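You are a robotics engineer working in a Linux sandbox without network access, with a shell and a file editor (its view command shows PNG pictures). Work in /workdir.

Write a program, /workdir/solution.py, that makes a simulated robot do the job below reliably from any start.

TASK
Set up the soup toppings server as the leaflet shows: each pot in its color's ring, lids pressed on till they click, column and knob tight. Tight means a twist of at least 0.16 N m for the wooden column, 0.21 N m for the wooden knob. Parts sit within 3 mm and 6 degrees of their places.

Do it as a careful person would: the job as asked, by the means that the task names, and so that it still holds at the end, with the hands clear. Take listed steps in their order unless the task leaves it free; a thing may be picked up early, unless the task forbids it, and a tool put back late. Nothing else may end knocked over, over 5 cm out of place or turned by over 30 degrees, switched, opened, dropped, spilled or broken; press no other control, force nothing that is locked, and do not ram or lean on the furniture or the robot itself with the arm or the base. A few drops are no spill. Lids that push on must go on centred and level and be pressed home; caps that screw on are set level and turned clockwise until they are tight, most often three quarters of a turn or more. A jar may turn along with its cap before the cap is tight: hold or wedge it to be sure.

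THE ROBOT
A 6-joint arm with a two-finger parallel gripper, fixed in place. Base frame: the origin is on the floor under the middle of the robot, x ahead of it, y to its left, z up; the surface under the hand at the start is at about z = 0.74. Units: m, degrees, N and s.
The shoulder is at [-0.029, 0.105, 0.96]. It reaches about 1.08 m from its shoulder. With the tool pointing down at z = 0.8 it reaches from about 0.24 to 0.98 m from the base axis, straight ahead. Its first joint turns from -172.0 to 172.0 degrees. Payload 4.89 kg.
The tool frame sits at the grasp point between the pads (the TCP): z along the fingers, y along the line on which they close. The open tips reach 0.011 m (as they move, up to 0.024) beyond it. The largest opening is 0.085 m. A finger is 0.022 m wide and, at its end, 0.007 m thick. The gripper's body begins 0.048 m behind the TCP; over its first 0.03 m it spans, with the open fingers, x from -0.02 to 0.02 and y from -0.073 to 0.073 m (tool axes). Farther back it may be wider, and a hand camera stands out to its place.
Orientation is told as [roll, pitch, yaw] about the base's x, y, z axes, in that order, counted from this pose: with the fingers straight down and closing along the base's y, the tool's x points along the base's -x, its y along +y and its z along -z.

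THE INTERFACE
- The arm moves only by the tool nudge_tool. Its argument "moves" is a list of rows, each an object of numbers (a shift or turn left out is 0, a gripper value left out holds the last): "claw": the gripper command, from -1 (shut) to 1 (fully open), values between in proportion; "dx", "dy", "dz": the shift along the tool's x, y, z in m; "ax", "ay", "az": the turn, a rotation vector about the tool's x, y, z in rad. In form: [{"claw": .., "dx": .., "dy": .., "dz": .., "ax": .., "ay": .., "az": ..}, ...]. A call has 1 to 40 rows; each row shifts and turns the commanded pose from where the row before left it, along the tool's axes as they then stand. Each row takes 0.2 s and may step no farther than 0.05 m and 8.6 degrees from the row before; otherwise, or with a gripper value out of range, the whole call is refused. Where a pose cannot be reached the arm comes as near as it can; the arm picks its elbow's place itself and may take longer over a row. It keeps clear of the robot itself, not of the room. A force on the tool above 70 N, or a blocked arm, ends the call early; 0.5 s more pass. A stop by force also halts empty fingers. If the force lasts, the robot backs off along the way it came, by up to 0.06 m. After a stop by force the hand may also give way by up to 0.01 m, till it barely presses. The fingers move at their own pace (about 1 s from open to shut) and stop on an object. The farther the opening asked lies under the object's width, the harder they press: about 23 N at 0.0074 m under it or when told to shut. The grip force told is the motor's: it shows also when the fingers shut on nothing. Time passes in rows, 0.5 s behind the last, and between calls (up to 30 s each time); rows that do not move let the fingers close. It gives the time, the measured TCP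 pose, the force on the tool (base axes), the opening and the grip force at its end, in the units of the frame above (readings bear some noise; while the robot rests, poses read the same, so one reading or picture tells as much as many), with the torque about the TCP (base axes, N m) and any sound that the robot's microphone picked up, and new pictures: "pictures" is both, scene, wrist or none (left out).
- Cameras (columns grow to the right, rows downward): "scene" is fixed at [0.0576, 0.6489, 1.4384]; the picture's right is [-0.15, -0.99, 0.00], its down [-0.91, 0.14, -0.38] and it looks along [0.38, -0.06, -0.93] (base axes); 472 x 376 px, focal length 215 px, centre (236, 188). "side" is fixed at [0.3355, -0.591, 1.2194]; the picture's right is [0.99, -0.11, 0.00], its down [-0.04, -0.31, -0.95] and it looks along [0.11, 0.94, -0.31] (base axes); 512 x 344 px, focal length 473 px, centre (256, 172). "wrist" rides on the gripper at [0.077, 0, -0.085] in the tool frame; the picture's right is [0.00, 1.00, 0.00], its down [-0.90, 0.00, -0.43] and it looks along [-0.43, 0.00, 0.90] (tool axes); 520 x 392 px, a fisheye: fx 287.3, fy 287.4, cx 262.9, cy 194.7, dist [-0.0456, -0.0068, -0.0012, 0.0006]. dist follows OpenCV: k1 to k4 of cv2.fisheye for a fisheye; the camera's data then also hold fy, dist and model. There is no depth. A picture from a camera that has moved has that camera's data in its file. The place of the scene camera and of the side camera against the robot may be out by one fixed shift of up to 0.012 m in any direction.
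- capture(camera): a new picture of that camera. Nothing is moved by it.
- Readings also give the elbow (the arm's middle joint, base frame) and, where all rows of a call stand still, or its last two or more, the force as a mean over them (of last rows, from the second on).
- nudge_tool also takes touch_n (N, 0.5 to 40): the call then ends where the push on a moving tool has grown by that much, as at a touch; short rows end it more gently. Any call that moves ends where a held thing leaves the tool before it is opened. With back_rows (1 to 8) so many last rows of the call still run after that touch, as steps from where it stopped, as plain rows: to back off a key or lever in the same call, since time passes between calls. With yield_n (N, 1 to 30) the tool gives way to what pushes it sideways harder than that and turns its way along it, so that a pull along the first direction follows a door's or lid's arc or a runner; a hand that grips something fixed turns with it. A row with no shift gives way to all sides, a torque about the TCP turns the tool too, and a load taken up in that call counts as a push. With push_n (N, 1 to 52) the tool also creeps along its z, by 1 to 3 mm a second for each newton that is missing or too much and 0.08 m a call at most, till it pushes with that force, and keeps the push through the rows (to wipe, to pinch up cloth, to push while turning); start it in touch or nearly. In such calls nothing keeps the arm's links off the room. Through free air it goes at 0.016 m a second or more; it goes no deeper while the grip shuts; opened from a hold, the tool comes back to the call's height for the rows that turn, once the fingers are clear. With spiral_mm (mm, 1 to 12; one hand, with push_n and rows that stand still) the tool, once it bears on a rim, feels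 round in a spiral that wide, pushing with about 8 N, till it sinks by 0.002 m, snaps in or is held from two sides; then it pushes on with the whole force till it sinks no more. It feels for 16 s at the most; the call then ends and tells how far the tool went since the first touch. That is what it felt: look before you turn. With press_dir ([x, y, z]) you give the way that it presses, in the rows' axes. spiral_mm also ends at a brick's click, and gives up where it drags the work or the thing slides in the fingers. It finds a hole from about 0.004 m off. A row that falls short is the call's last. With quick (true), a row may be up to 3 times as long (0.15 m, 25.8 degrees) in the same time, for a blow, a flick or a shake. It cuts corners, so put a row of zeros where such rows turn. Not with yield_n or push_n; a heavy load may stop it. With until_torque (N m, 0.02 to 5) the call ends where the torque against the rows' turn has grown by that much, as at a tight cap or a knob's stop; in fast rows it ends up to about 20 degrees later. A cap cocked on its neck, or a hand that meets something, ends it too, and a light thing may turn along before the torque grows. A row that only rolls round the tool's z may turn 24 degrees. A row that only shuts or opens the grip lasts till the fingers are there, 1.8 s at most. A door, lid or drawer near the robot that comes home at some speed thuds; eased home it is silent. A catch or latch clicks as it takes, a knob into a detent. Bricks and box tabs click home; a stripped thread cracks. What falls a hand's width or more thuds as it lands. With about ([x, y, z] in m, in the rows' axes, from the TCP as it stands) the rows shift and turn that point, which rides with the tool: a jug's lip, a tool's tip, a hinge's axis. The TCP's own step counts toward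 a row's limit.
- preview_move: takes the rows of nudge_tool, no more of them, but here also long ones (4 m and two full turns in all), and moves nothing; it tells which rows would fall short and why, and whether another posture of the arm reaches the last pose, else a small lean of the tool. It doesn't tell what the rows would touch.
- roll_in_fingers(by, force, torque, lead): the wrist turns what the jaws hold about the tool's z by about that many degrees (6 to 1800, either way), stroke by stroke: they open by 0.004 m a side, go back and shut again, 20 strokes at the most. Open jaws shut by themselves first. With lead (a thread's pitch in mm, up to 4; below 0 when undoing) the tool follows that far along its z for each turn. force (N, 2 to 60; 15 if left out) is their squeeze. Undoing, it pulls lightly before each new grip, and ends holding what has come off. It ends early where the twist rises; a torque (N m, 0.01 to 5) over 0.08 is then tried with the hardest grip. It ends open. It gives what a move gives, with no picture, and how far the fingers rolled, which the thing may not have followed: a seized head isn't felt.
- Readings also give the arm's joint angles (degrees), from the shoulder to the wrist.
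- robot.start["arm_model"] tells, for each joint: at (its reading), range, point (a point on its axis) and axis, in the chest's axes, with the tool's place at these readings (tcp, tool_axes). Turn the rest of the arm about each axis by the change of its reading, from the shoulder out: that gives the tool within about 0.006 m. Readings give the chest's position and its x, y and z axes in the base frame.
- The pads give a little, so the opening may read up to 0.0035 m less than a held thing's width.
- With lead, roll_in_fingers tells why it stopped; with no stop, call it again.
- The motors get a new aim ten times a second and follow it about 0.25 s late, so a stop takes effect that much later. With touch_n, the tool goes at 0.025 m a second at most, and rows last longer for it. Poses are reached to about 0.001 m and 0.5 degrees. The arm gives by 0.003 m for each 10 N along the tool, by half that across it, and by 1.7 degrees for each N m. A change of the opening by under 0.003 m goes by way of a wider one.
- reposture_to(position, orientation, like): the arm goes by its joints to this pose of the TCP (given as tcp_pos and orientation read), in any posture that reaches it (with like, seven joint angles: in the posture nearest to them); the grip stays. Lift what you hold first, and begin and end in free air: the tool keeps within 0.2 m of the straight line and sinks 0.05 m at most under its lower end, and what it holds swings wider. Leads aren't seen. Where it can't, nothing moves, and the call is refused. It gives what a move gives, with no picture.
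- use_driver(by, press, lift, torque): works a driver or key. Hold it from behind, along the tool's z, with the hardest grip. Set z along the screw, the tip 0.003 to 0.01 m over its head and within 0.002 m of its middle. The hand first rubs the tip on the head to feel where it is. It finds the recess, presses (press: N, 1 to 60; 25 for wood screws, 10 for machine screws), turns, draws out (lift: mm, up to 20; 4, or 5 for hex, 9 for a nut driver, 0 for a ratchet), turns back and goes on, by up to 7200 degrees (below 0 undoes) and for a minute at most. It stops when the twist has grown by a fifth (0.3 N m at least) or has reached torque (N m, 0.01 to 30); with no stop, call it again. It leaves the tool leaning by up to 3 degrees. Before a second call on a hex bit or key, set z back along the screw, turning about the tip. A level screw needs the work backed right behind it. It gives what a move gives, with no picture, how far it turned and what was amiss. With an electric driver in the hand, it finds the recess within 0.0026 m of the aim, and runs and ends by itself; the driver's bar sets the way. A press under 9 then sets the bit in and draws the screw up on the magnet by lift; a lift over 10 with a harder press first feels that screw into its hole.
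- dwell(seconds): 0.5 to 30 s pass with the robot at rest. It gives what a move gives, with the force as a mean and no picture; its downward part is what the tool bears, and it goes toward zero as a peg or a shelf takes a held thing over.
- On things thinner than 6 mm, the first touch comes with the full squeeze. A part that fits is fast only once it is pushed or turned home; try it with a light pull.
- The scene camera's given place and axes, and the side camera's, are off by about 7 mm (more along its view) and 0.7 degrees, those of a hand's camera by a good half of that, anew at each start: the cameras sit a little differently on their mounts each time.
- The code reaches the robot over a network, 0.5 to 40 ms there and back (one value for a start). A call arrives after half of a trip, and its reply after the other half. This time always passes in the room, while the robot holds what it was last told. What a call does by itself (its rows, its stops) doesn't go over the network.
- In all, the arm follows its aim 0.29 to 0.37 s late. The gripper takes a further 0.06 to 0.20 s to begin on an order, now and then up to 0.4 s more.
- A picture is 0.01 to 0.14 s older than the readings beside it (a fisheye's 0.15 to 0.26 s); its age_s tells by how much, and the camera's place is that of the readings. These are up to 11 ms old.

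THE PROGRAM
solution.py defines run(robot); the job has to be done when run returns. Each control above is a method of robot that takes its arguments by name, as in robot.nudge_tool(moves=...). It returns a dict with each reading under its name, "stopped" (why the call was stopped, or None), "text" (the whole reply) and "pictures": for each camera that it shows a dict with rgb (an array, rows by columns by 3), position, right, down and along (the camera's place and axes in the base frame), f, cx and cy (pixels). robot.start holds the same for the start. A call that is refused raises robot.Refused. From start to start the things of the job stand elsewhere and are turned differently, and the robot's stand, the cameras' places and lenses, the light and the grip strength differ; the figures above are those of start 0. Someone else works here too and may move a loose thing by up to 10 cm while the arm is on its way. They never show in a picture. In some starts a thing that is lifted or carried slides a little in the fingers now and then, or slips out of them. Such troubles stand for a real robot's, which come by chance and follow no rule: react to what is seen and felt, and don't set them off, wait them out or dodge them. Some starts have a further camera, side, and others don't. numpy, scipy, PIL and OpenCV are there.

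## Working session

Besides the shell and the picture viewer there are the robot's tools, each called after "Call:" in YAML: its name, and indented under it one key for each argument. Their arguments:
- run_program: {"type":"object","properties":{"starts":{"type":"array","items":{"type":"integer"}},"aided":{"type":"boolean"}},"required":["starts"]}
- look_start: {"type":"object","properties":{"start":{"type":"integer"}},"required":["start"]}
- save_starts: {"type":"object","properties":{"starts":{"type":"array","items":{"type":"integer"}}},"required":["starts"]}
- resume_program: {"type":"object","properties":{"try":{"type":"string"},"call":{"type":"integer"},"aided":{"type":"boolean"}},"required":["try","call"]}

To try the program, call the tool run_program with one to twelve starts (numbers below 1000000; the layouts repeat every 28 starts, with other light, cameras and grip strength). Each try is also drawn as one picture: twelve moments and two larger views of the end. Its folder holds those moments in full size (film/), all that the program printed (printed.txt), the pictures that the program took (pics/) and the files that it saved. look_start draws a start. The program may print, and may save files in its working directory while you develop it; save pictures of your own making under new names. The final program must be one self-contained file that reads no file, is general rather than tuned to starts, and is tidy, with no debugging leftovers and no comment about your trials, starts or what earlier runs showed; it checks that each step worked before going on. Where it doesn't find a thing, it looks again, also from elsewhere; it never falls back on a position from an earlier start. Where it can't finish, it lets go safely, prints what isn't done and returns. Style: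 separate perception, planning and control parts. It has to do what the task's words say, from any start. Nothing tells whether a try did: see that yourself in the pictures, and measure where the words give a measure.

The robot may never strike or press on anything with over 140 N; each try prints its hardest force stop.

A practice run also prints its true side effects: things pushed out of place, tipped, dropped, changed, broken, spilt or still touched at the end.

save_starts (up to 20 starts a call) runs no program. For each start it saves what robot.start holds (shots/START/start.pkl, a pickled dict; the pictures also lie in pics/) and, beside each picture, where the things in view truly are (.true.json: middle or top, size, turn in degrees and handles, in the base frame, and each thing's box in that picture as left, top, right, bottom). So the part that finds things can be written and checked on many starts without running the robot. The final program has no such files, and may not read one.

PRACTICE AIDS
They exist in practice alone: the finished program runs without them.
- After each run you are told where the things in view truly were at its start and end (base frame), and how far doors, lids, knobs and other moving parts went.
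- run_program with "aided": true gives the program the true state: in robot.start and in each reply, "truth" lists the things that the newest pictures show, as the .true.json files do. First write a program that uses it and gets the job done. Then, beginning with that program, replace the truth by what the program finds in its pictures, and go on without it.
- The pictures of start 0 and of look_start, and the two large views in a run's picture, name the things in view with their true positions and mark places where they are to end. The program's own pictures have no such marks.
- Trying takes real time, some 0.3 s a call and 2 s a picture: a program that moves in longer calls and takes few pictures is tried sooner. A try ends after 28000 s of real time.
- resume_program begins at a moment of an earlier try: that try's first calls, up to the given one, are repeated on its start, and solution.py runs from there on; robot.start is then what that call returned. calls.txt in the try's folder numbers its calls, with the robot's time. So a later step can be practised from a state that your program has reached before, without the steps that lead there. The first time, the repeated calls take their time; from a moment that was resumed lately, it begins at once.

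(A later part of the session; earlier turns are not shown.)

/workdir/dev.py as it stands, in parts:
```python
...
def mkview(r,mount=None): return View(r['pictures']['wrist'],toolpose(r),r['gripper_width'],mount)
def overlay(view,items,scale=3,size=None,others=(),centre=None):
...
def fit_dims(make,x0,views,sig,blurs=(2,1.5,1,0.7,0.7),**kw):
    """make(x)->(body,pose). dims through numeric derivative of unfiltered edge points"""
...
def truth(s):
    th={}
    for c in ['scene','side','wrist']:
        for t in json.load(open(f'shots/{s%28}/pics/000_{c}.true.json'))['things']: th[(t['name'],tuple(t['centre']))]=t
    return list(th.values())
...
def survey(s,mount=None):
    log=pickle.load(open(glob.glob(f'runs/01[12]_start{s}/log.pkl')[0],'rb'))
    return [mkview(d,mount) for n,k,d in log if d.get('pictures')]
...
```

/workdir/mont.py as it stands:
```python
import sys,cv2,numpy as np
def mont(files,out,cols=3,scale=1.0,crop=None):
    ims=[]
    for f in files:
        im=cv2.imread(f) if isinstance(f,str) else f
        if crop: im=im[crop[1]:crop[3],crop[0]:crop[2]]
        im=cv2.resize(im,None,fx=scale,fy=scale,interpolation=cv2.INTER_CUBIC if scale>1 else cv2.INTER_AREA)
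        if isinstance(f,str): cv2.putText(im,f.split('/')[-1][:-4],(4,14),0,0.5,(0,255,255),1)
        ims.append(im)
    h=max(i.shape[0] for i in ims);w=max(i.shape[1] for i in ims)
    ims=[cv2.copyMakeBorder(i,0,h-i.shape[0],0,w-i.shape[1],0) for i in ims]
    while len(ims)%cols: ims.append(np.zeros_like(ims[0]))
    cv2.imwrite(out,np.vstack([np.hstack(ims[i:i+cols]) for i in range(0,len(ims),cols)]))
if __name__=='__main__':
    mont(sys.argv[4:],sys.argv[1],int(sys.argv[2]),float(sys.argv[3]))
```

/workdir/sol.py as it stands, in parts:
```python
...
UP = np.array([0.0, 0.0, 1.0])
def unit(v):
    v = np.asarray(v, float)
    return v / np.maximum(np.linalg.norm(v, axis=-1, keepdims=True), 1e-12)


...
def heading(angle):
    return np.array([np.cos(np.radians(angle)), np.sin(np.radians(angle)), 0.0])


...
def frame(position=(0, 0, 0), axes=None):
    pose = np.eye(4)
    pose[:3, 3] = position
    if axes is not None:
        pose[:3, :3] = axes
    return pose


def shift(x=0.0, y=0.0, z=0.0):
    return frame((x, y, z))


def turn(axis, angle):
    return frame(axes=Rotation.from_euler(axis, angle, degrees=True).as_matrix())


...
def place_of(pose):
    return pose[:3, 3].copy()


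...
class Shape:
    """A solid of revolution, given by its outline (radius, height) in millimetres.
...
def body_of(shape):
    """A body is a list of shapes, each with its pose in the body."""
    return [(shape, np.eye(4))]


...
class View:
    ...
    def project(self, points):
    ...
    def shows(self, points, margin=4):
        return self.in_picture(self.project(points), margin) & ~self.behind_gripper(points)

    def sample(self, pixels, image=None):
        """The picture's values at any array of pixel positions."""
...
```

View /workdir/v/a.png

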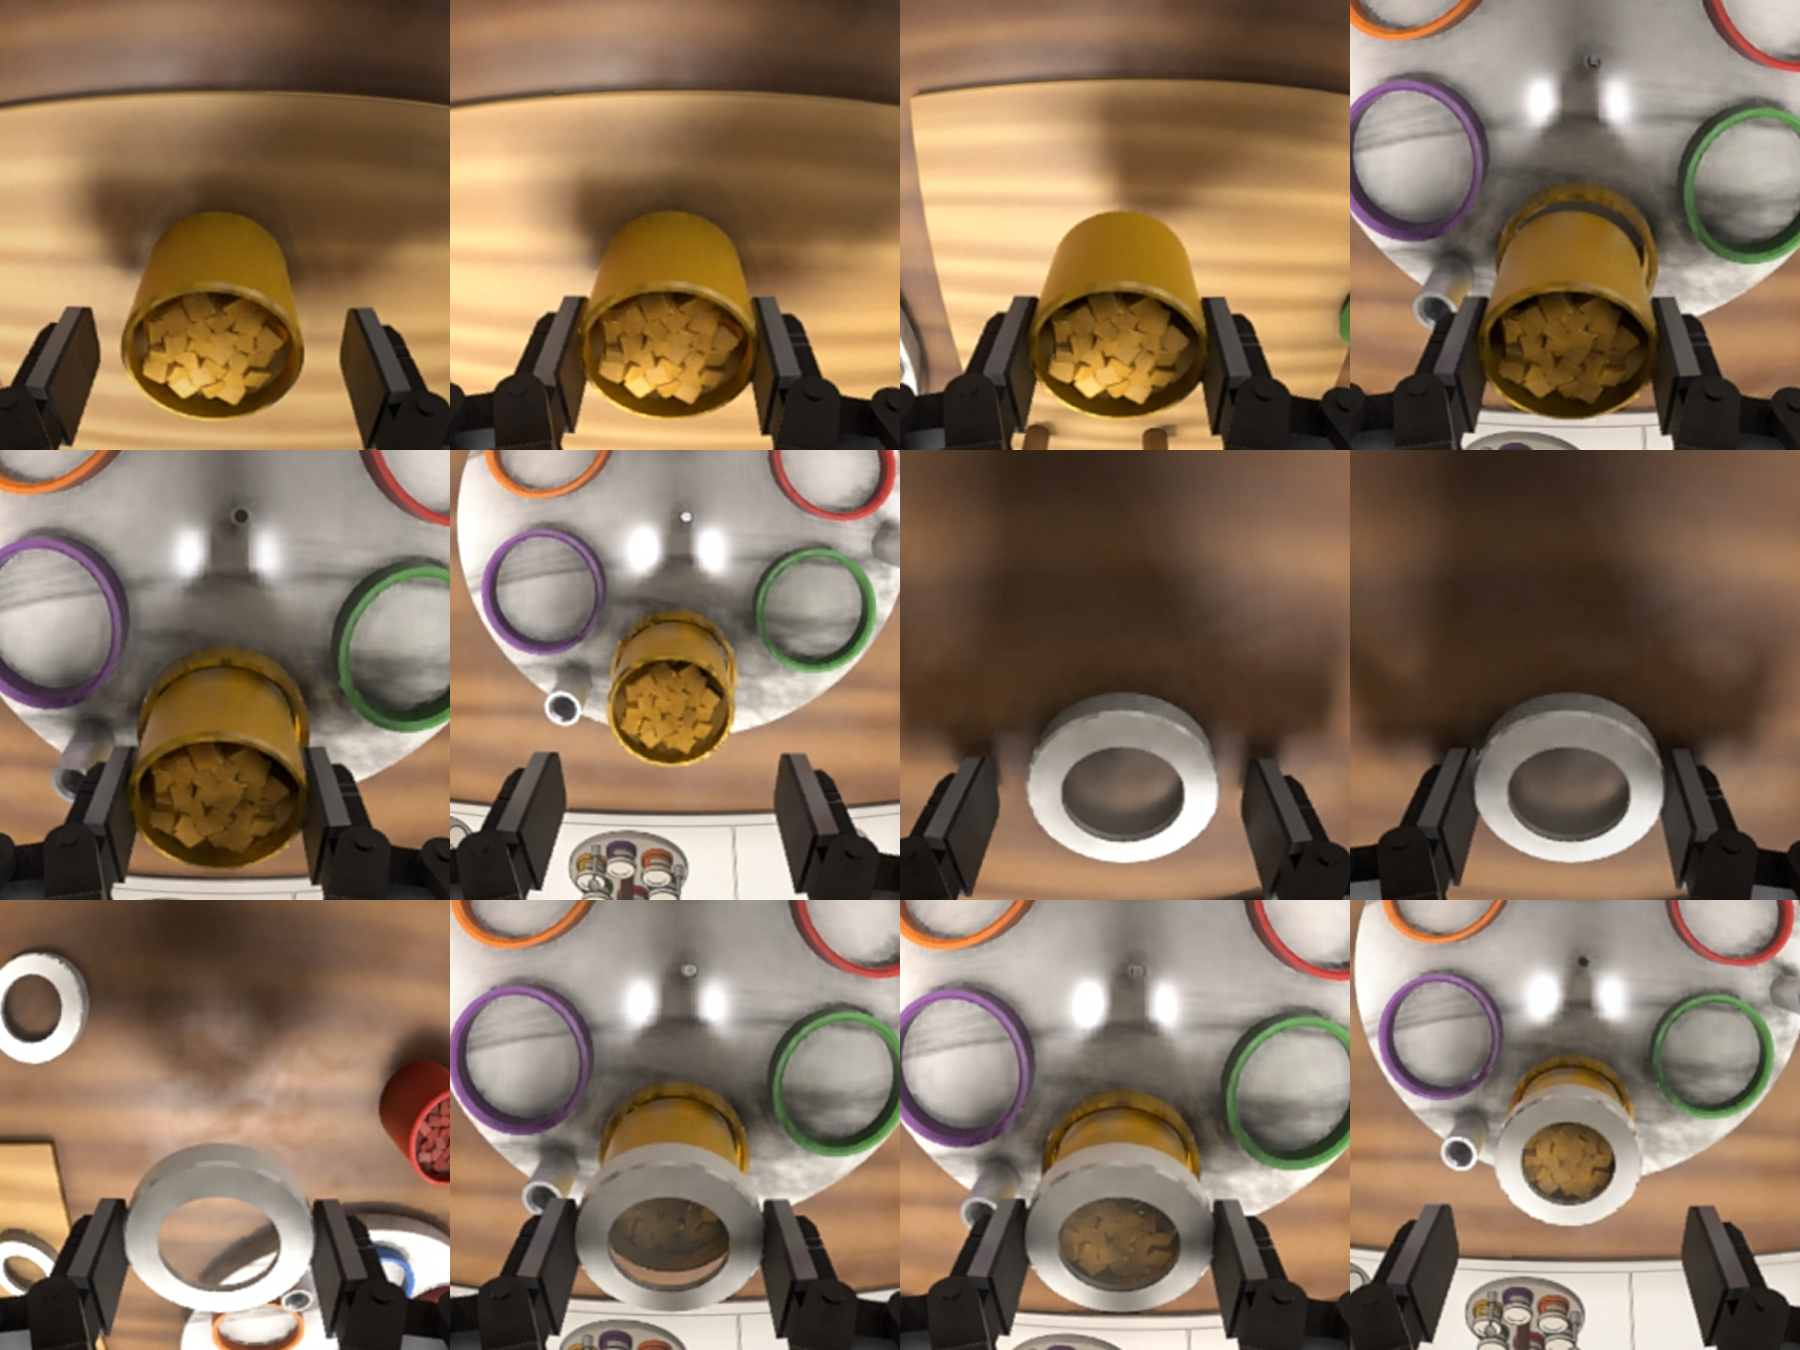

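```bash
cd /workdir; python3 - <<'E'
from dev import *
m=frame([.0029,.0008,-.0025],Rotation.from_rotvec(np.radians([-.35,.12,-.25])).as_matrix())
log=pickle.load(open('runs/006_start0/log.pkl','rb'))
P=[mkview(r,m) for n,k,r in log if r.get('pictures') and 'wrist' in r['pictures'] and 'tcp_pos' in r]
ims=[]
for vs,c in (([P[0]],(.172,.669,.748)),([P[4],P[5]],(.4745,.6048,.762))):
  def make(x): return body_of(Shape([(0,0),(25,0),(25,x[1]),(x[2],x[0]),(x[2],40),(0,40)],rims=[1,2,3])),shift(c[0]+x[3]/1e3,c[1]+x[4]/1e3,c[2])
  x,sg=fit_dims(make,[47.5,46,22.5,0,0],vs,[1,2,1,1,1]);print(x.round(1),sg)
  ims+=[overlay(v,[make(x)],4,600) for v in vs]
mont(ims,'v/a.png',3,1)
E
```

```text
[47.6 45.8 22.7  0.8  0.7] [0.2031 0.205  0.0907 0.1047 0.0988]
[48.3 47.6 22.5  0.9 -0.8] [0.2126 0.274  0.0764 0.1002 0.0921]
```

View /workdir/v/a.png

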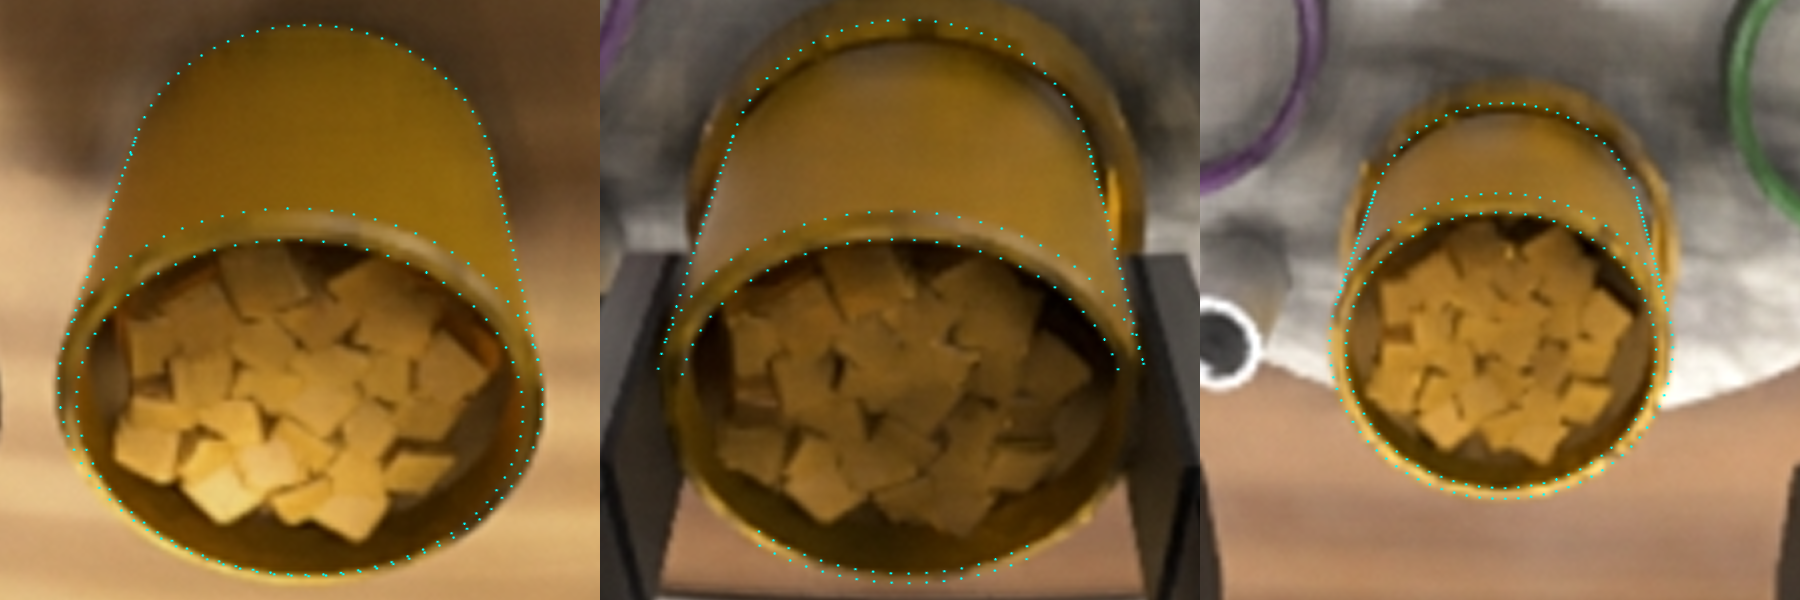

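```bash
cd /workdir; cat e5.py | head -80; cut -c1-200 runs/010_start0/printed.txt | sed -n 1,75p
```

```text
def experiment(r):
    a=Arm(r)
    T=lambda x,y,z,yaw=45,p=0,ro=0: tool_pose([x,y,z],yaw,p,ro)
    M=nudged(np.eye(4),np.r_[.0029,.0008,-.0025,np.radians([-.35,.12,-.25])]);a.mount=M
    def settle(t):
        for i in range(5):
            e=place_of(t)-place_of(a.pose)
            if np.hypot(e[0],e[1])<.0005: break
            a.move(moved(a.aim,.6*e*[1,1,0]))
    a.move(moved(a.aim,.0*UP),rest=1)
    DISH=[(Shape([(3.3,0),(34,0),(50,22),(46,22),(30,4),(3.3,4)],rims=[2,3,4,5],sides=[]),np.eye(4))]
    v=a.view();g=shift(.6487,.4385,.926)
    p=fit_edges(DISH,g,[v],[.004]*3+[4,4,0],(4,2.5,1.5,1,.7))
    print(place_of(p),p[:3,2],edge_score(DISH,p,[v]))
    hold=inverse(a.pose)@p
    tg=lambda z: shift(.41916,.55686,z)@inverse(hold)
    a.move(tg(.93),tg(.888),rest=2);settle(tg(.888));a.view()
    a.move(moved(a.aim,-.025*UP),step=.002,touch_n=2,pictures='wrist');print(place_of(a.pose@hold))
    if (a.pose@hold)[2,3]>.871:
        d=a.pose[:3,:3].T@-UP
        a.call('nudge_tool',moves=[{}]*3,push_n=4,spiral_mm=3,press_dir=list(d),pictures='wrist');a.aim=a.pose;print(place_of(a.pose@hold))
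        a.move(moved(a.aim,-.025*UP),step=.002,touch_n=2,pictures='wrist');print(place_of(a.pose@hold))
    a.set_opening(.012)
    a.move(a.aim@shift(0,0,-.04),step=.01)
    a.move(T(.41916,.55686,.97),rest=2,pictures='wrist',opening=.05)
    print('knob')
    k=(.8254,.2409)
    a.move(T(*k,.97,20),T(*k,.79,20),rest=2,pictures='wrist');settle(a.aim)
    a.set_opening(0,'wrist');z0=a.pose[2,3]-.74
    a.move(T(*k,.97,20),T(.41916,.55686,.97),T(.41916,.55686,.887+z0),rest=2,pictures='wrist');settle(a.aim)
    a.move(moved(a.aim,-.02*UP),touch_n=3,step=.002,pictures='wrist');print('foot',a.pose[2,3]-z0)
    a.call('nudge_tool',moves=[{}]*3,push_n=8,spiral_mm=3,pictures='wrist');print('foot',a.pose[2,3]-z0)
    a.aim=a.pose
    for i in range(7):
        a.move(a.aim@turn('z',140),twist=7.5,until_torque=.12)
        if a.reading['stopped']: break
        a.set_opening(.04)
        a.move(T(.41916,.55686,a.pose[2,3],45+140))
        a.set_opening(0)
        a.move(T(.41916,.55686,a.pose[2,3],45),twist=7.5,until_torque=.12)
        if a.reading['stopped']: break
    for i in range(10):
        a.move(a.aim@turn('z',4),twist=1.3)
    a.set_opening(.05)
    a.move(T(.41916,.55686,.99),rest=2,pictures='wrist')
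    print('spoon')
    s=(.279,.803)
    a.move(T(*s,.99,-45),T(*s,.89,-45),rest=2,pictures='wrist',opening=.03)
    a.move(T(*s,.83,-45),step=.005,touch_n=3,pictures='wrist')
    a.set_opening(0,'wrist')
    a.move(T(*s,.87,-45),step=.005,rest=2,pictures='wrist');r.capture(camera='side')
#1 t172.9 nudge  [0.6135, 0.4032, 0.9534] [38.0, 0.3, -44.8] F[-0.16, 0.27, -0.97] T[-0.05, 0.01, 0.0] w0.005 g21.0   
[0.64909518 0.43839095 0.92607672] [0.00473437 0.01180859 0.99991907] 0.6718692793493448
#3 t175.5 nudge  [0.3859, 0.5244, 0.9143] [39.0, 0.5, -44.9] F[0.11, 0.26, -0.81] T[-0.03, 0.01, 0.02] w0.005 g21.2   
#4 t176.3 nudge  [0.3848, 0.5235, 0.9137] [39.0, 0.4, -44.9] F[0.4, 0.1, -0.9] T[0.01, 0.05, -0.03] w0.005 g20.8   
#5 t177.2 nudge  [0.3835, 0.5214, 0.9146] [39.0, 0.5, -44.9] F[-0.5, -0.4, -0.1] T[-0.05, 0.0, -0.01] w0.005 g20.5   
#7 t179.7 nudge {'touch_n': 2} [0.3832, 0.5225, 0.8991] [38.9, 0.4, -45.0] F[0.3, -1.1, -1.8] T[-0.03, 0.03, -0.04] w0.0049 g21.2 PIC stopped in row 10: touch 
[0.41918705 0.55789539 0.87256549]
#8 t192.8 nudge {'push_n': 4, 'spiral_mm': 3, 'press_dir': [np.float64(-0.006981260297961561), np.float64(-0.6279477546325848), np.float64(0.7782241832894601)]} [0.3828, 0.5184, 0.8903] [43.6, 0.3, -4
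[0.4193432  0.55606824 0.86799127]
#9 t193.9 nudge {'touch_n': 2} [0.3829, 0.5184, 0.8903] [43.6, 0.3, -43.5] F[0.5, 0.8, 1.3] T[0.03, 0.0, 0.03] w0.0053 g20.9 PIC stopped in row 3: touch 
[0.4193774  0.55613196 0.86799127]
#10 t195.0 nudge  [0.3829, 0.5184, 0.8902] [43.6, 0.3, -43.6] F[-0.21, 0.13, 0.21] T[-0.02, 0.02, 0.02] w0.0118 g0.1   
#11 t196.5 nudge  [0.3633, 0.4995, 0.9189] [43.6, 0.3, -43.5] F[0.1, 0.6, 0.4] T[-0.02, -0.05, 0.02] w0.0118 g0.1   
#12 t200.1 nudge  [0.4186, 0.5569, 0.9687] [0.0, 0.1, 44.9] F[0.04, -0.1, 0.05] T[0.01, -0.03, 0.01] w0.0501 g0.1 PIC  
knob
#13 t204.4 nudge  [0.8205, 0.2405, 0.7909] [0.1, 0.2, 20.1] F[0.47, 0.08, -0.39] T[-0.02, 0.01, 0.02] w0.0501 g0.0 PIC  
#14 t205.3 nudge  [0.8248, 0.2409, 0.7899] [0.1, 0.2, 20.0] F[-0.5, 1.0, 1.2] T[0.02, -0.04, 0.01] w0.0501 g0.0   
#15 t206.1 nudge  [0.8266, 0.2408, 0.7898] [0.1, 0.2, 20.1] F[0.5, 0.8, 0.4] T[-0.01, 0.02, 0.02] w0.0501 g0.2   
#16 t207.0 nudge  [0.8266, 0.2408, 0.7898] [0.1, 0.2, 20.0] F[0.3, 0.6, -1.2] T[0.0, 0.03, -0.01] w0.0501 g0.0   
#17 t207.8 nudge  [0.8259, 0.2418, 0.79] [0.1, 0.2, 20.0] F[-0.2, 0.3, 0.7] T[-0.01, 0.0, -0.01] w0.0501 g0.1   
#18 t208.7 nudge  [0.8256, 0.2411, 0.789] [0.1, 0.2, 20.0] F[1.1, 0.2, -0.2] T[0.02, 0.07, -0.04] w0.0501 g0.0   
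#19 t210.1 nudge  [0.8256, 0.2411, 0.789] [0.1, 0.2, 20.0] F[0.09, 0.12, 0.07] T[0.0, -0.02, 0.01] w0.028 g22.8 PIC  
#20 t214.8 nudge  [0.42, 0.5565, 0.9368] [0.0, 0.2, 44.9] F[0.44, 0.47, -0.33] T[0.03, 0.0, 0.02] w0.028 g22.7 PIC  
#21 t215.6 nudge  [0.4191, 0.5566, 0.9368] [0.0, 0.2, 44.9] F[1.7, 1.0, -0.5] T[0.01, -0.02, -0.02] w0.028 g22.8   
#22 t217.5 nudge {'touch_n': 3} [0.419, 0.5567, 0.9271] [0.0, 0.2, 44.9] F[1.0, 0.1, 0.8] T[0.05, -0.03, 0.0] w0.028 g22.3 PIC stopped in row 7: touch 
foot 0.8781
#23 t223.5 nudge {'push_n': 8, 'spiral_mm': 3} [0.4193, 0.557, 0.927] [-0.1, 0.7, 44.9] F[1.48, -0.66, 7.8] T[-0.02, -0.01, 0.0] w0.028 g22.5 PIC stopped in row 3: it sank and bears again, or is held 
foot 0.878
#24 t228.0 nudge {'until_torque': 0.12} [0.4193, 0.557, 0.9266] [-0.5, -0.6, -95.2] F[-0.9, -3.1, 0.4] T[-0.09, 0.02, 0.03] w0.028 g22.3   
#25 t229.2 nudge  [0.4199, 0.558, 0.9256] [-0.5, -0.6, -95.3] F[-0.33, -0.7, 0.11] T[0.01, -0.01, -0.01] w0.041 g0.0   
#26 t237.5 nudge  [0.4194, 0.5573, 0.9269] [0.1, -0.1, -175.0] F[-0.1, 0.5, -0.2] T[-0.03, 0.01, 0.01] w0.0404 g0.0   
#27 t238.7 nudge  [0.4194, 0.557, 0.9271] [0.1, -0.1, -175.0] F[0.12, -1.06, 0.3] T[-0.01, -0.01, 0.02] w0.028 g22.4   
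#28 t243.2 nudge {'until_torque': 0.12} [0.4189, 0.5568, 0.9267] [-0.1, 0.1, 44.8] F[2.5, -2.9, -3.1] T[0.04, -0.07, 0.04] w0.0275 g23.3   
#29 t247.7 nudge {'until_torque': 0.12} [0.4196, 0.5571, 0.9264] [-0.1, 0.0, -95.2] F[-3.6, -3.3, -3.6] T[-0.14, 0.08, 0.05] w0.0275 g22.3   
#30 t249.3 nudge  [0.4195, 0.5571, 0.9264] [-0.1, 0.0, -95.3] F[-0.31, -0.31, -0.18] T[0.0, 0.02, 0.0] w0.0404 g0.1   
#31 t257.6 nudge  [0.4199, 0.558, 0.9275] [-0.1, 0.2, -175.2] F[0.9, 0.3, -0.5] T[0.0, -0.01, 0.01] w0.0404 g0.0   
#32 t258.9 nudge  [0.42, 0.5571, 0.9277] [0.1, 0.2, -175.2] F[-0.03, -1.63, 0.12] T[-0.06, -0.04, -0.01] w0.0273 g22.2   
#33 t263.4 nudge {'until_torque': 0.12} [0.4189, 0.5565, 0.9274] [0.0, 0.2, 44.8] F[-3.3, -3.1, -7.4] T[0.05, 0.15, 0.01] w0.0273 g22.5   
#34 t267.8 nudge {'until_torque': 0.12} [0.4194, 0.5576, 0.9274] [-0.1, 0.2, -95.2] F[-1.4, 0.3, -8.9] T[0.02, -0.02, -0.03] w0.0268 g22.5   
#35 t269.5 nudge  [0.4194, 0.5577, 0.9274] [-0.1, 0.2, -95.2] F[-0.46, -0.09, -0.46] T[0.0, 0.01, -0.03] w0.0397 g0.1   
#36 t277.8 nudge  [0.4197, 0.5577, 0.9307] [-0.2, -0.1, -175.0] F[-0.2, 0.6, 0.5] T[0.0, -0.01, 0.02] w0.0397 g0.1   
#37 t279.0 nudge  [0.4197, 0.5573, 0.9307] [-0.1, -0.1, -175.0] F[0.0, -1.24, 0.42] T[-0.08, 0.0, 0.0] w0.0281 g22.6   
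#38 t283.5 nudge {'until_torque': 0.12} [0.4193, 0.5569, 0.9305] [0.1, 0.2, 44.9] F[-2.8, -5.7, -8.6] T[-0.1, 0.05, 0.03] w0.0277 g22.8   
#39 t288.0 nudge {'until_torque': 0.12} [0.4195, 0.5575, 0.9306] [0.1, -0.2, -95.1] F[-0.4, -0.7, -12.1] T[0.02, 0.02, 0.07] w0.0277 g22.7   
#40 t289.6 nudge  [0.4196, 0.5575, 0.9306] [0.0, -0.1, -95.2] F[-0.3, -0.21, -0.33] T[0.0, -0.02, -0.04] w0.0405 g0.0   
#41 t297.9 nudge  [0.4194, 0.5576, 0.9342] [-0.1, 0.0, -174.9] F[-0.3, -0.2, -0.1] T[-0.02, -0.03, 0.0] w0.0405 g0.0   
#42 t299.4 nudge  [0.4195, 0.5571, 0.9342] [0.0, 0.0, -174.9] F[0.14, -1.42, 0.16] T[-0.05, 0.01, -0.02] w0.0279 g22.6   
#43 t303.8 nudge {'until_torque': 0.12} [0.4194, 0.557, 0.9341] [-0.1, -0.1, 45.0] F[-0.2, -2.4, -6.2] T[-0.08, -0.05, 0.04] w0.0279 g22.6   
#44 t308.3 nudge {'until_torque': 0.12} [0.4197, 0.5572, 0.9341] [0.0, -0.1, -95.2] F[-3.6, -0.7, -8.8] T[0.04, 0.05, 0.04] w0.0279 g22.9   
#45 t310.6 nudge  [0.4196, 0.5573, 0.934] [0.0, -0.1, -95.4] F[-0.57, -0.32, -0.29] T[-0.01, 0.04, -0.02] w0.0405 g0.0   
#46 t318.9 nudge  [0.4196, 0.5579, 0.9377] [-0.1, 0.0, -175.2] F[0.5, 0.7, 0.8] T[0.0, 0.03, 0.0] w0.0405 g0.0   
#47 t320.1 nudge  [0.4197, 0.5573, 0.9381] [-0.1, 0.0, -175.3] F[-0.04, -1.87, 0.4] T[-0.01, 0.0, -0.03] w0.0266 g22.4   
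#48 t323.3 nudge {'until_torque': 0.12} [0.4206, 0.5583, 0.9444] [-0.4, -0.3, 96.5] F[0.0, 0.0, 0.1] T[0.03, 0.02, 0.0] w0.0 g15.7  stopped in row 14: the held thing left the tool 
#49 t324.8 nudge  [0.4217, 0.5583, 0.9444] [-0.5, -0.3, 92.9] F[0.3, 1.0, 0.1] T[0.0, 0.0, 0.01] w0.0 g15.5   
#50 t326.2 nudge  [0.4209, 0.5578, 0.9444] [-0.6, -0.3, 88.8] F[-0.2, -0.7, 2.7] T[0.0, 0.02, 0.0] w0.0 g15.5   
#51 t327.7 nudge  [0.4214, 0.558, 0.9444] [-0.5, -0.2, 85.0] F[0.8, 0.2, 3.2] T[-0.02, 0.01, 0.01] w0.0 g16.0   
#52 t329.1 nudge  [0.4212, 0.5578, 0.9444] [-0.6, -0.2, 81.2] F[1.0, 0.0, 1.8] T[-0.06, -0.04, 0.02] w0.0 g16.2   
#53 t330.6 nudge  [0.4204, 0.5582, 0.9445] [-0.4, -0.4, 77.2] F[0.2, 0.3, 0.2] T[0.01, -0.02, 0.04] w0.0 g15.7   
#54 t332.0 nudge  [0.4195, 0.5586, 0.9445] [-0.4, -0.4, 73.2] F[1.3, -0.6, -0.2] T[-0.01, 0.0, 0.02] w0.0 g16.0   
#55 t333.5 nudge  [0.42, 0.5583, 0.9444] [-0.4, -0.4, 68.9] F[0.2, -1.3, -0.1] T[0.02, -0.01, -0.02] w0.0 g16.6   
#56 t334.9 nudge  [0.4199, 0.5584, 0.9444] [-0.4, -0.5, 64.9] F[0.5, -0.6, -0.1] T[0.0, 0.02, 0.0] w0.0 g16.1   
#57 t336.4 nudge  [0.4205, 0.5583, 0.9445] [-0.4, -0.5, 60.8] F[0.2, 0.3, 0.3] T[-0.04, -0.04, 0.0] w0.0 g16.2   
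#58 t337.8 nudge  [0.4204, 0.5583, 0.9445] [-0.4, -0.5, 57.0] F[-0.2, -0.1, 0.5] T[0.01, 0.02, 0.01] w0.0 g15.6   
#59 t339.5 nudge  [0.4207, 0.5584, 0.9449] [-0.5, -0.5, 56.9] F[0.05, 0.01, -0.14] T[-0.02, 0.02, -0.01] w0.0506 g0.0   
#60 t340.9 nudge  [0.4193, 0.5566, 0.9906] [-0.3, -0.1, 45.5] F[-0.17, -0.15, 0.4] T[-0.01, 0.01, 0.01] w0.0506 g0.1 PIC  
spoon
#61 t345.6 nudge  [0.2751, 0.8006, 0.8885] [-0.1, -0.3, -44.6] F[-0.11, 0.32, -0.28] T[0.01, -0.03, -0.03] w0.0304 g0.0 PIC  
#62 t348.9 nudge {'touch_n': 3} [0.2769, 0.8017, 0.8301] [-0.1, -0.3, -44.6] F[0.9, 0.9, -0.2] T[-0.02, 0.0, 0.0] w0.0304 g0.0 PIC  
#63 t350.5 nudge  [0.2769, 0.8017, 0.8302] [-0.1, -0.3, -44.6] F[0.22, 0.06, 0.02] T[0.02, 0.01, 0.01] w0.0089 g22.5 PIC  
#64 t353.4 nudge  [0.2767, 0.8012, 0.8673] [-0.1, -0.3, -44.6] F[-0.39, 0.05, -0.19] T[-0.03, 0.04, 0.03] w0.0089 g22.5 PIC  
```

```bash
cd /workdir; python3 - <<'E'
from dev import *
CAL=pickle.load(open('calib.pkl','rb'))
ims=[]
A=np.arange(-180,180,1.);H=np.arange(48,0,-.5)/1000
for s in (1,2,3,4,6,7,10,16):
  V=survey(s,CAL[s][1])
  for t in truth(s):
    if t['name'].endswith('pot') and t['tilt']==0:
        P=shift(*t['centre'][:2],t['foot_top_z'][0])@turn('z',t['yaw']-90)
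        n=np.array([heading(a) for a in A])@P[:3,:3].T
        pts=place_of(P)+.025*n[None]+H[:,None,None]*UP
        best=None
        for v in V:
            c=np.sum(unit(v.eye-pts[48,180])*n[180]);d=np.linalg.norm(v.eye-pts[48,180])
            if v.shows(pts[48,180]) and c>.35 and (best is None or c/d>best[0]): best=c/d,v
        if best and best[0]>1.5:
            v=best[1];im=v.sample(v.project(pts));ok=(np.sum(unit(v.eye-pts)*n,2)>.1)&v.shows(pts)
            im=(im*ok[...,None]).astype(np.uint8)[:,90:270,::-1].copy();im[::20,::10]=(255,255,0);ims.append(im)
mont(ims[:20],'v/a.png',5,2)
E
```

```text
(no output)
```

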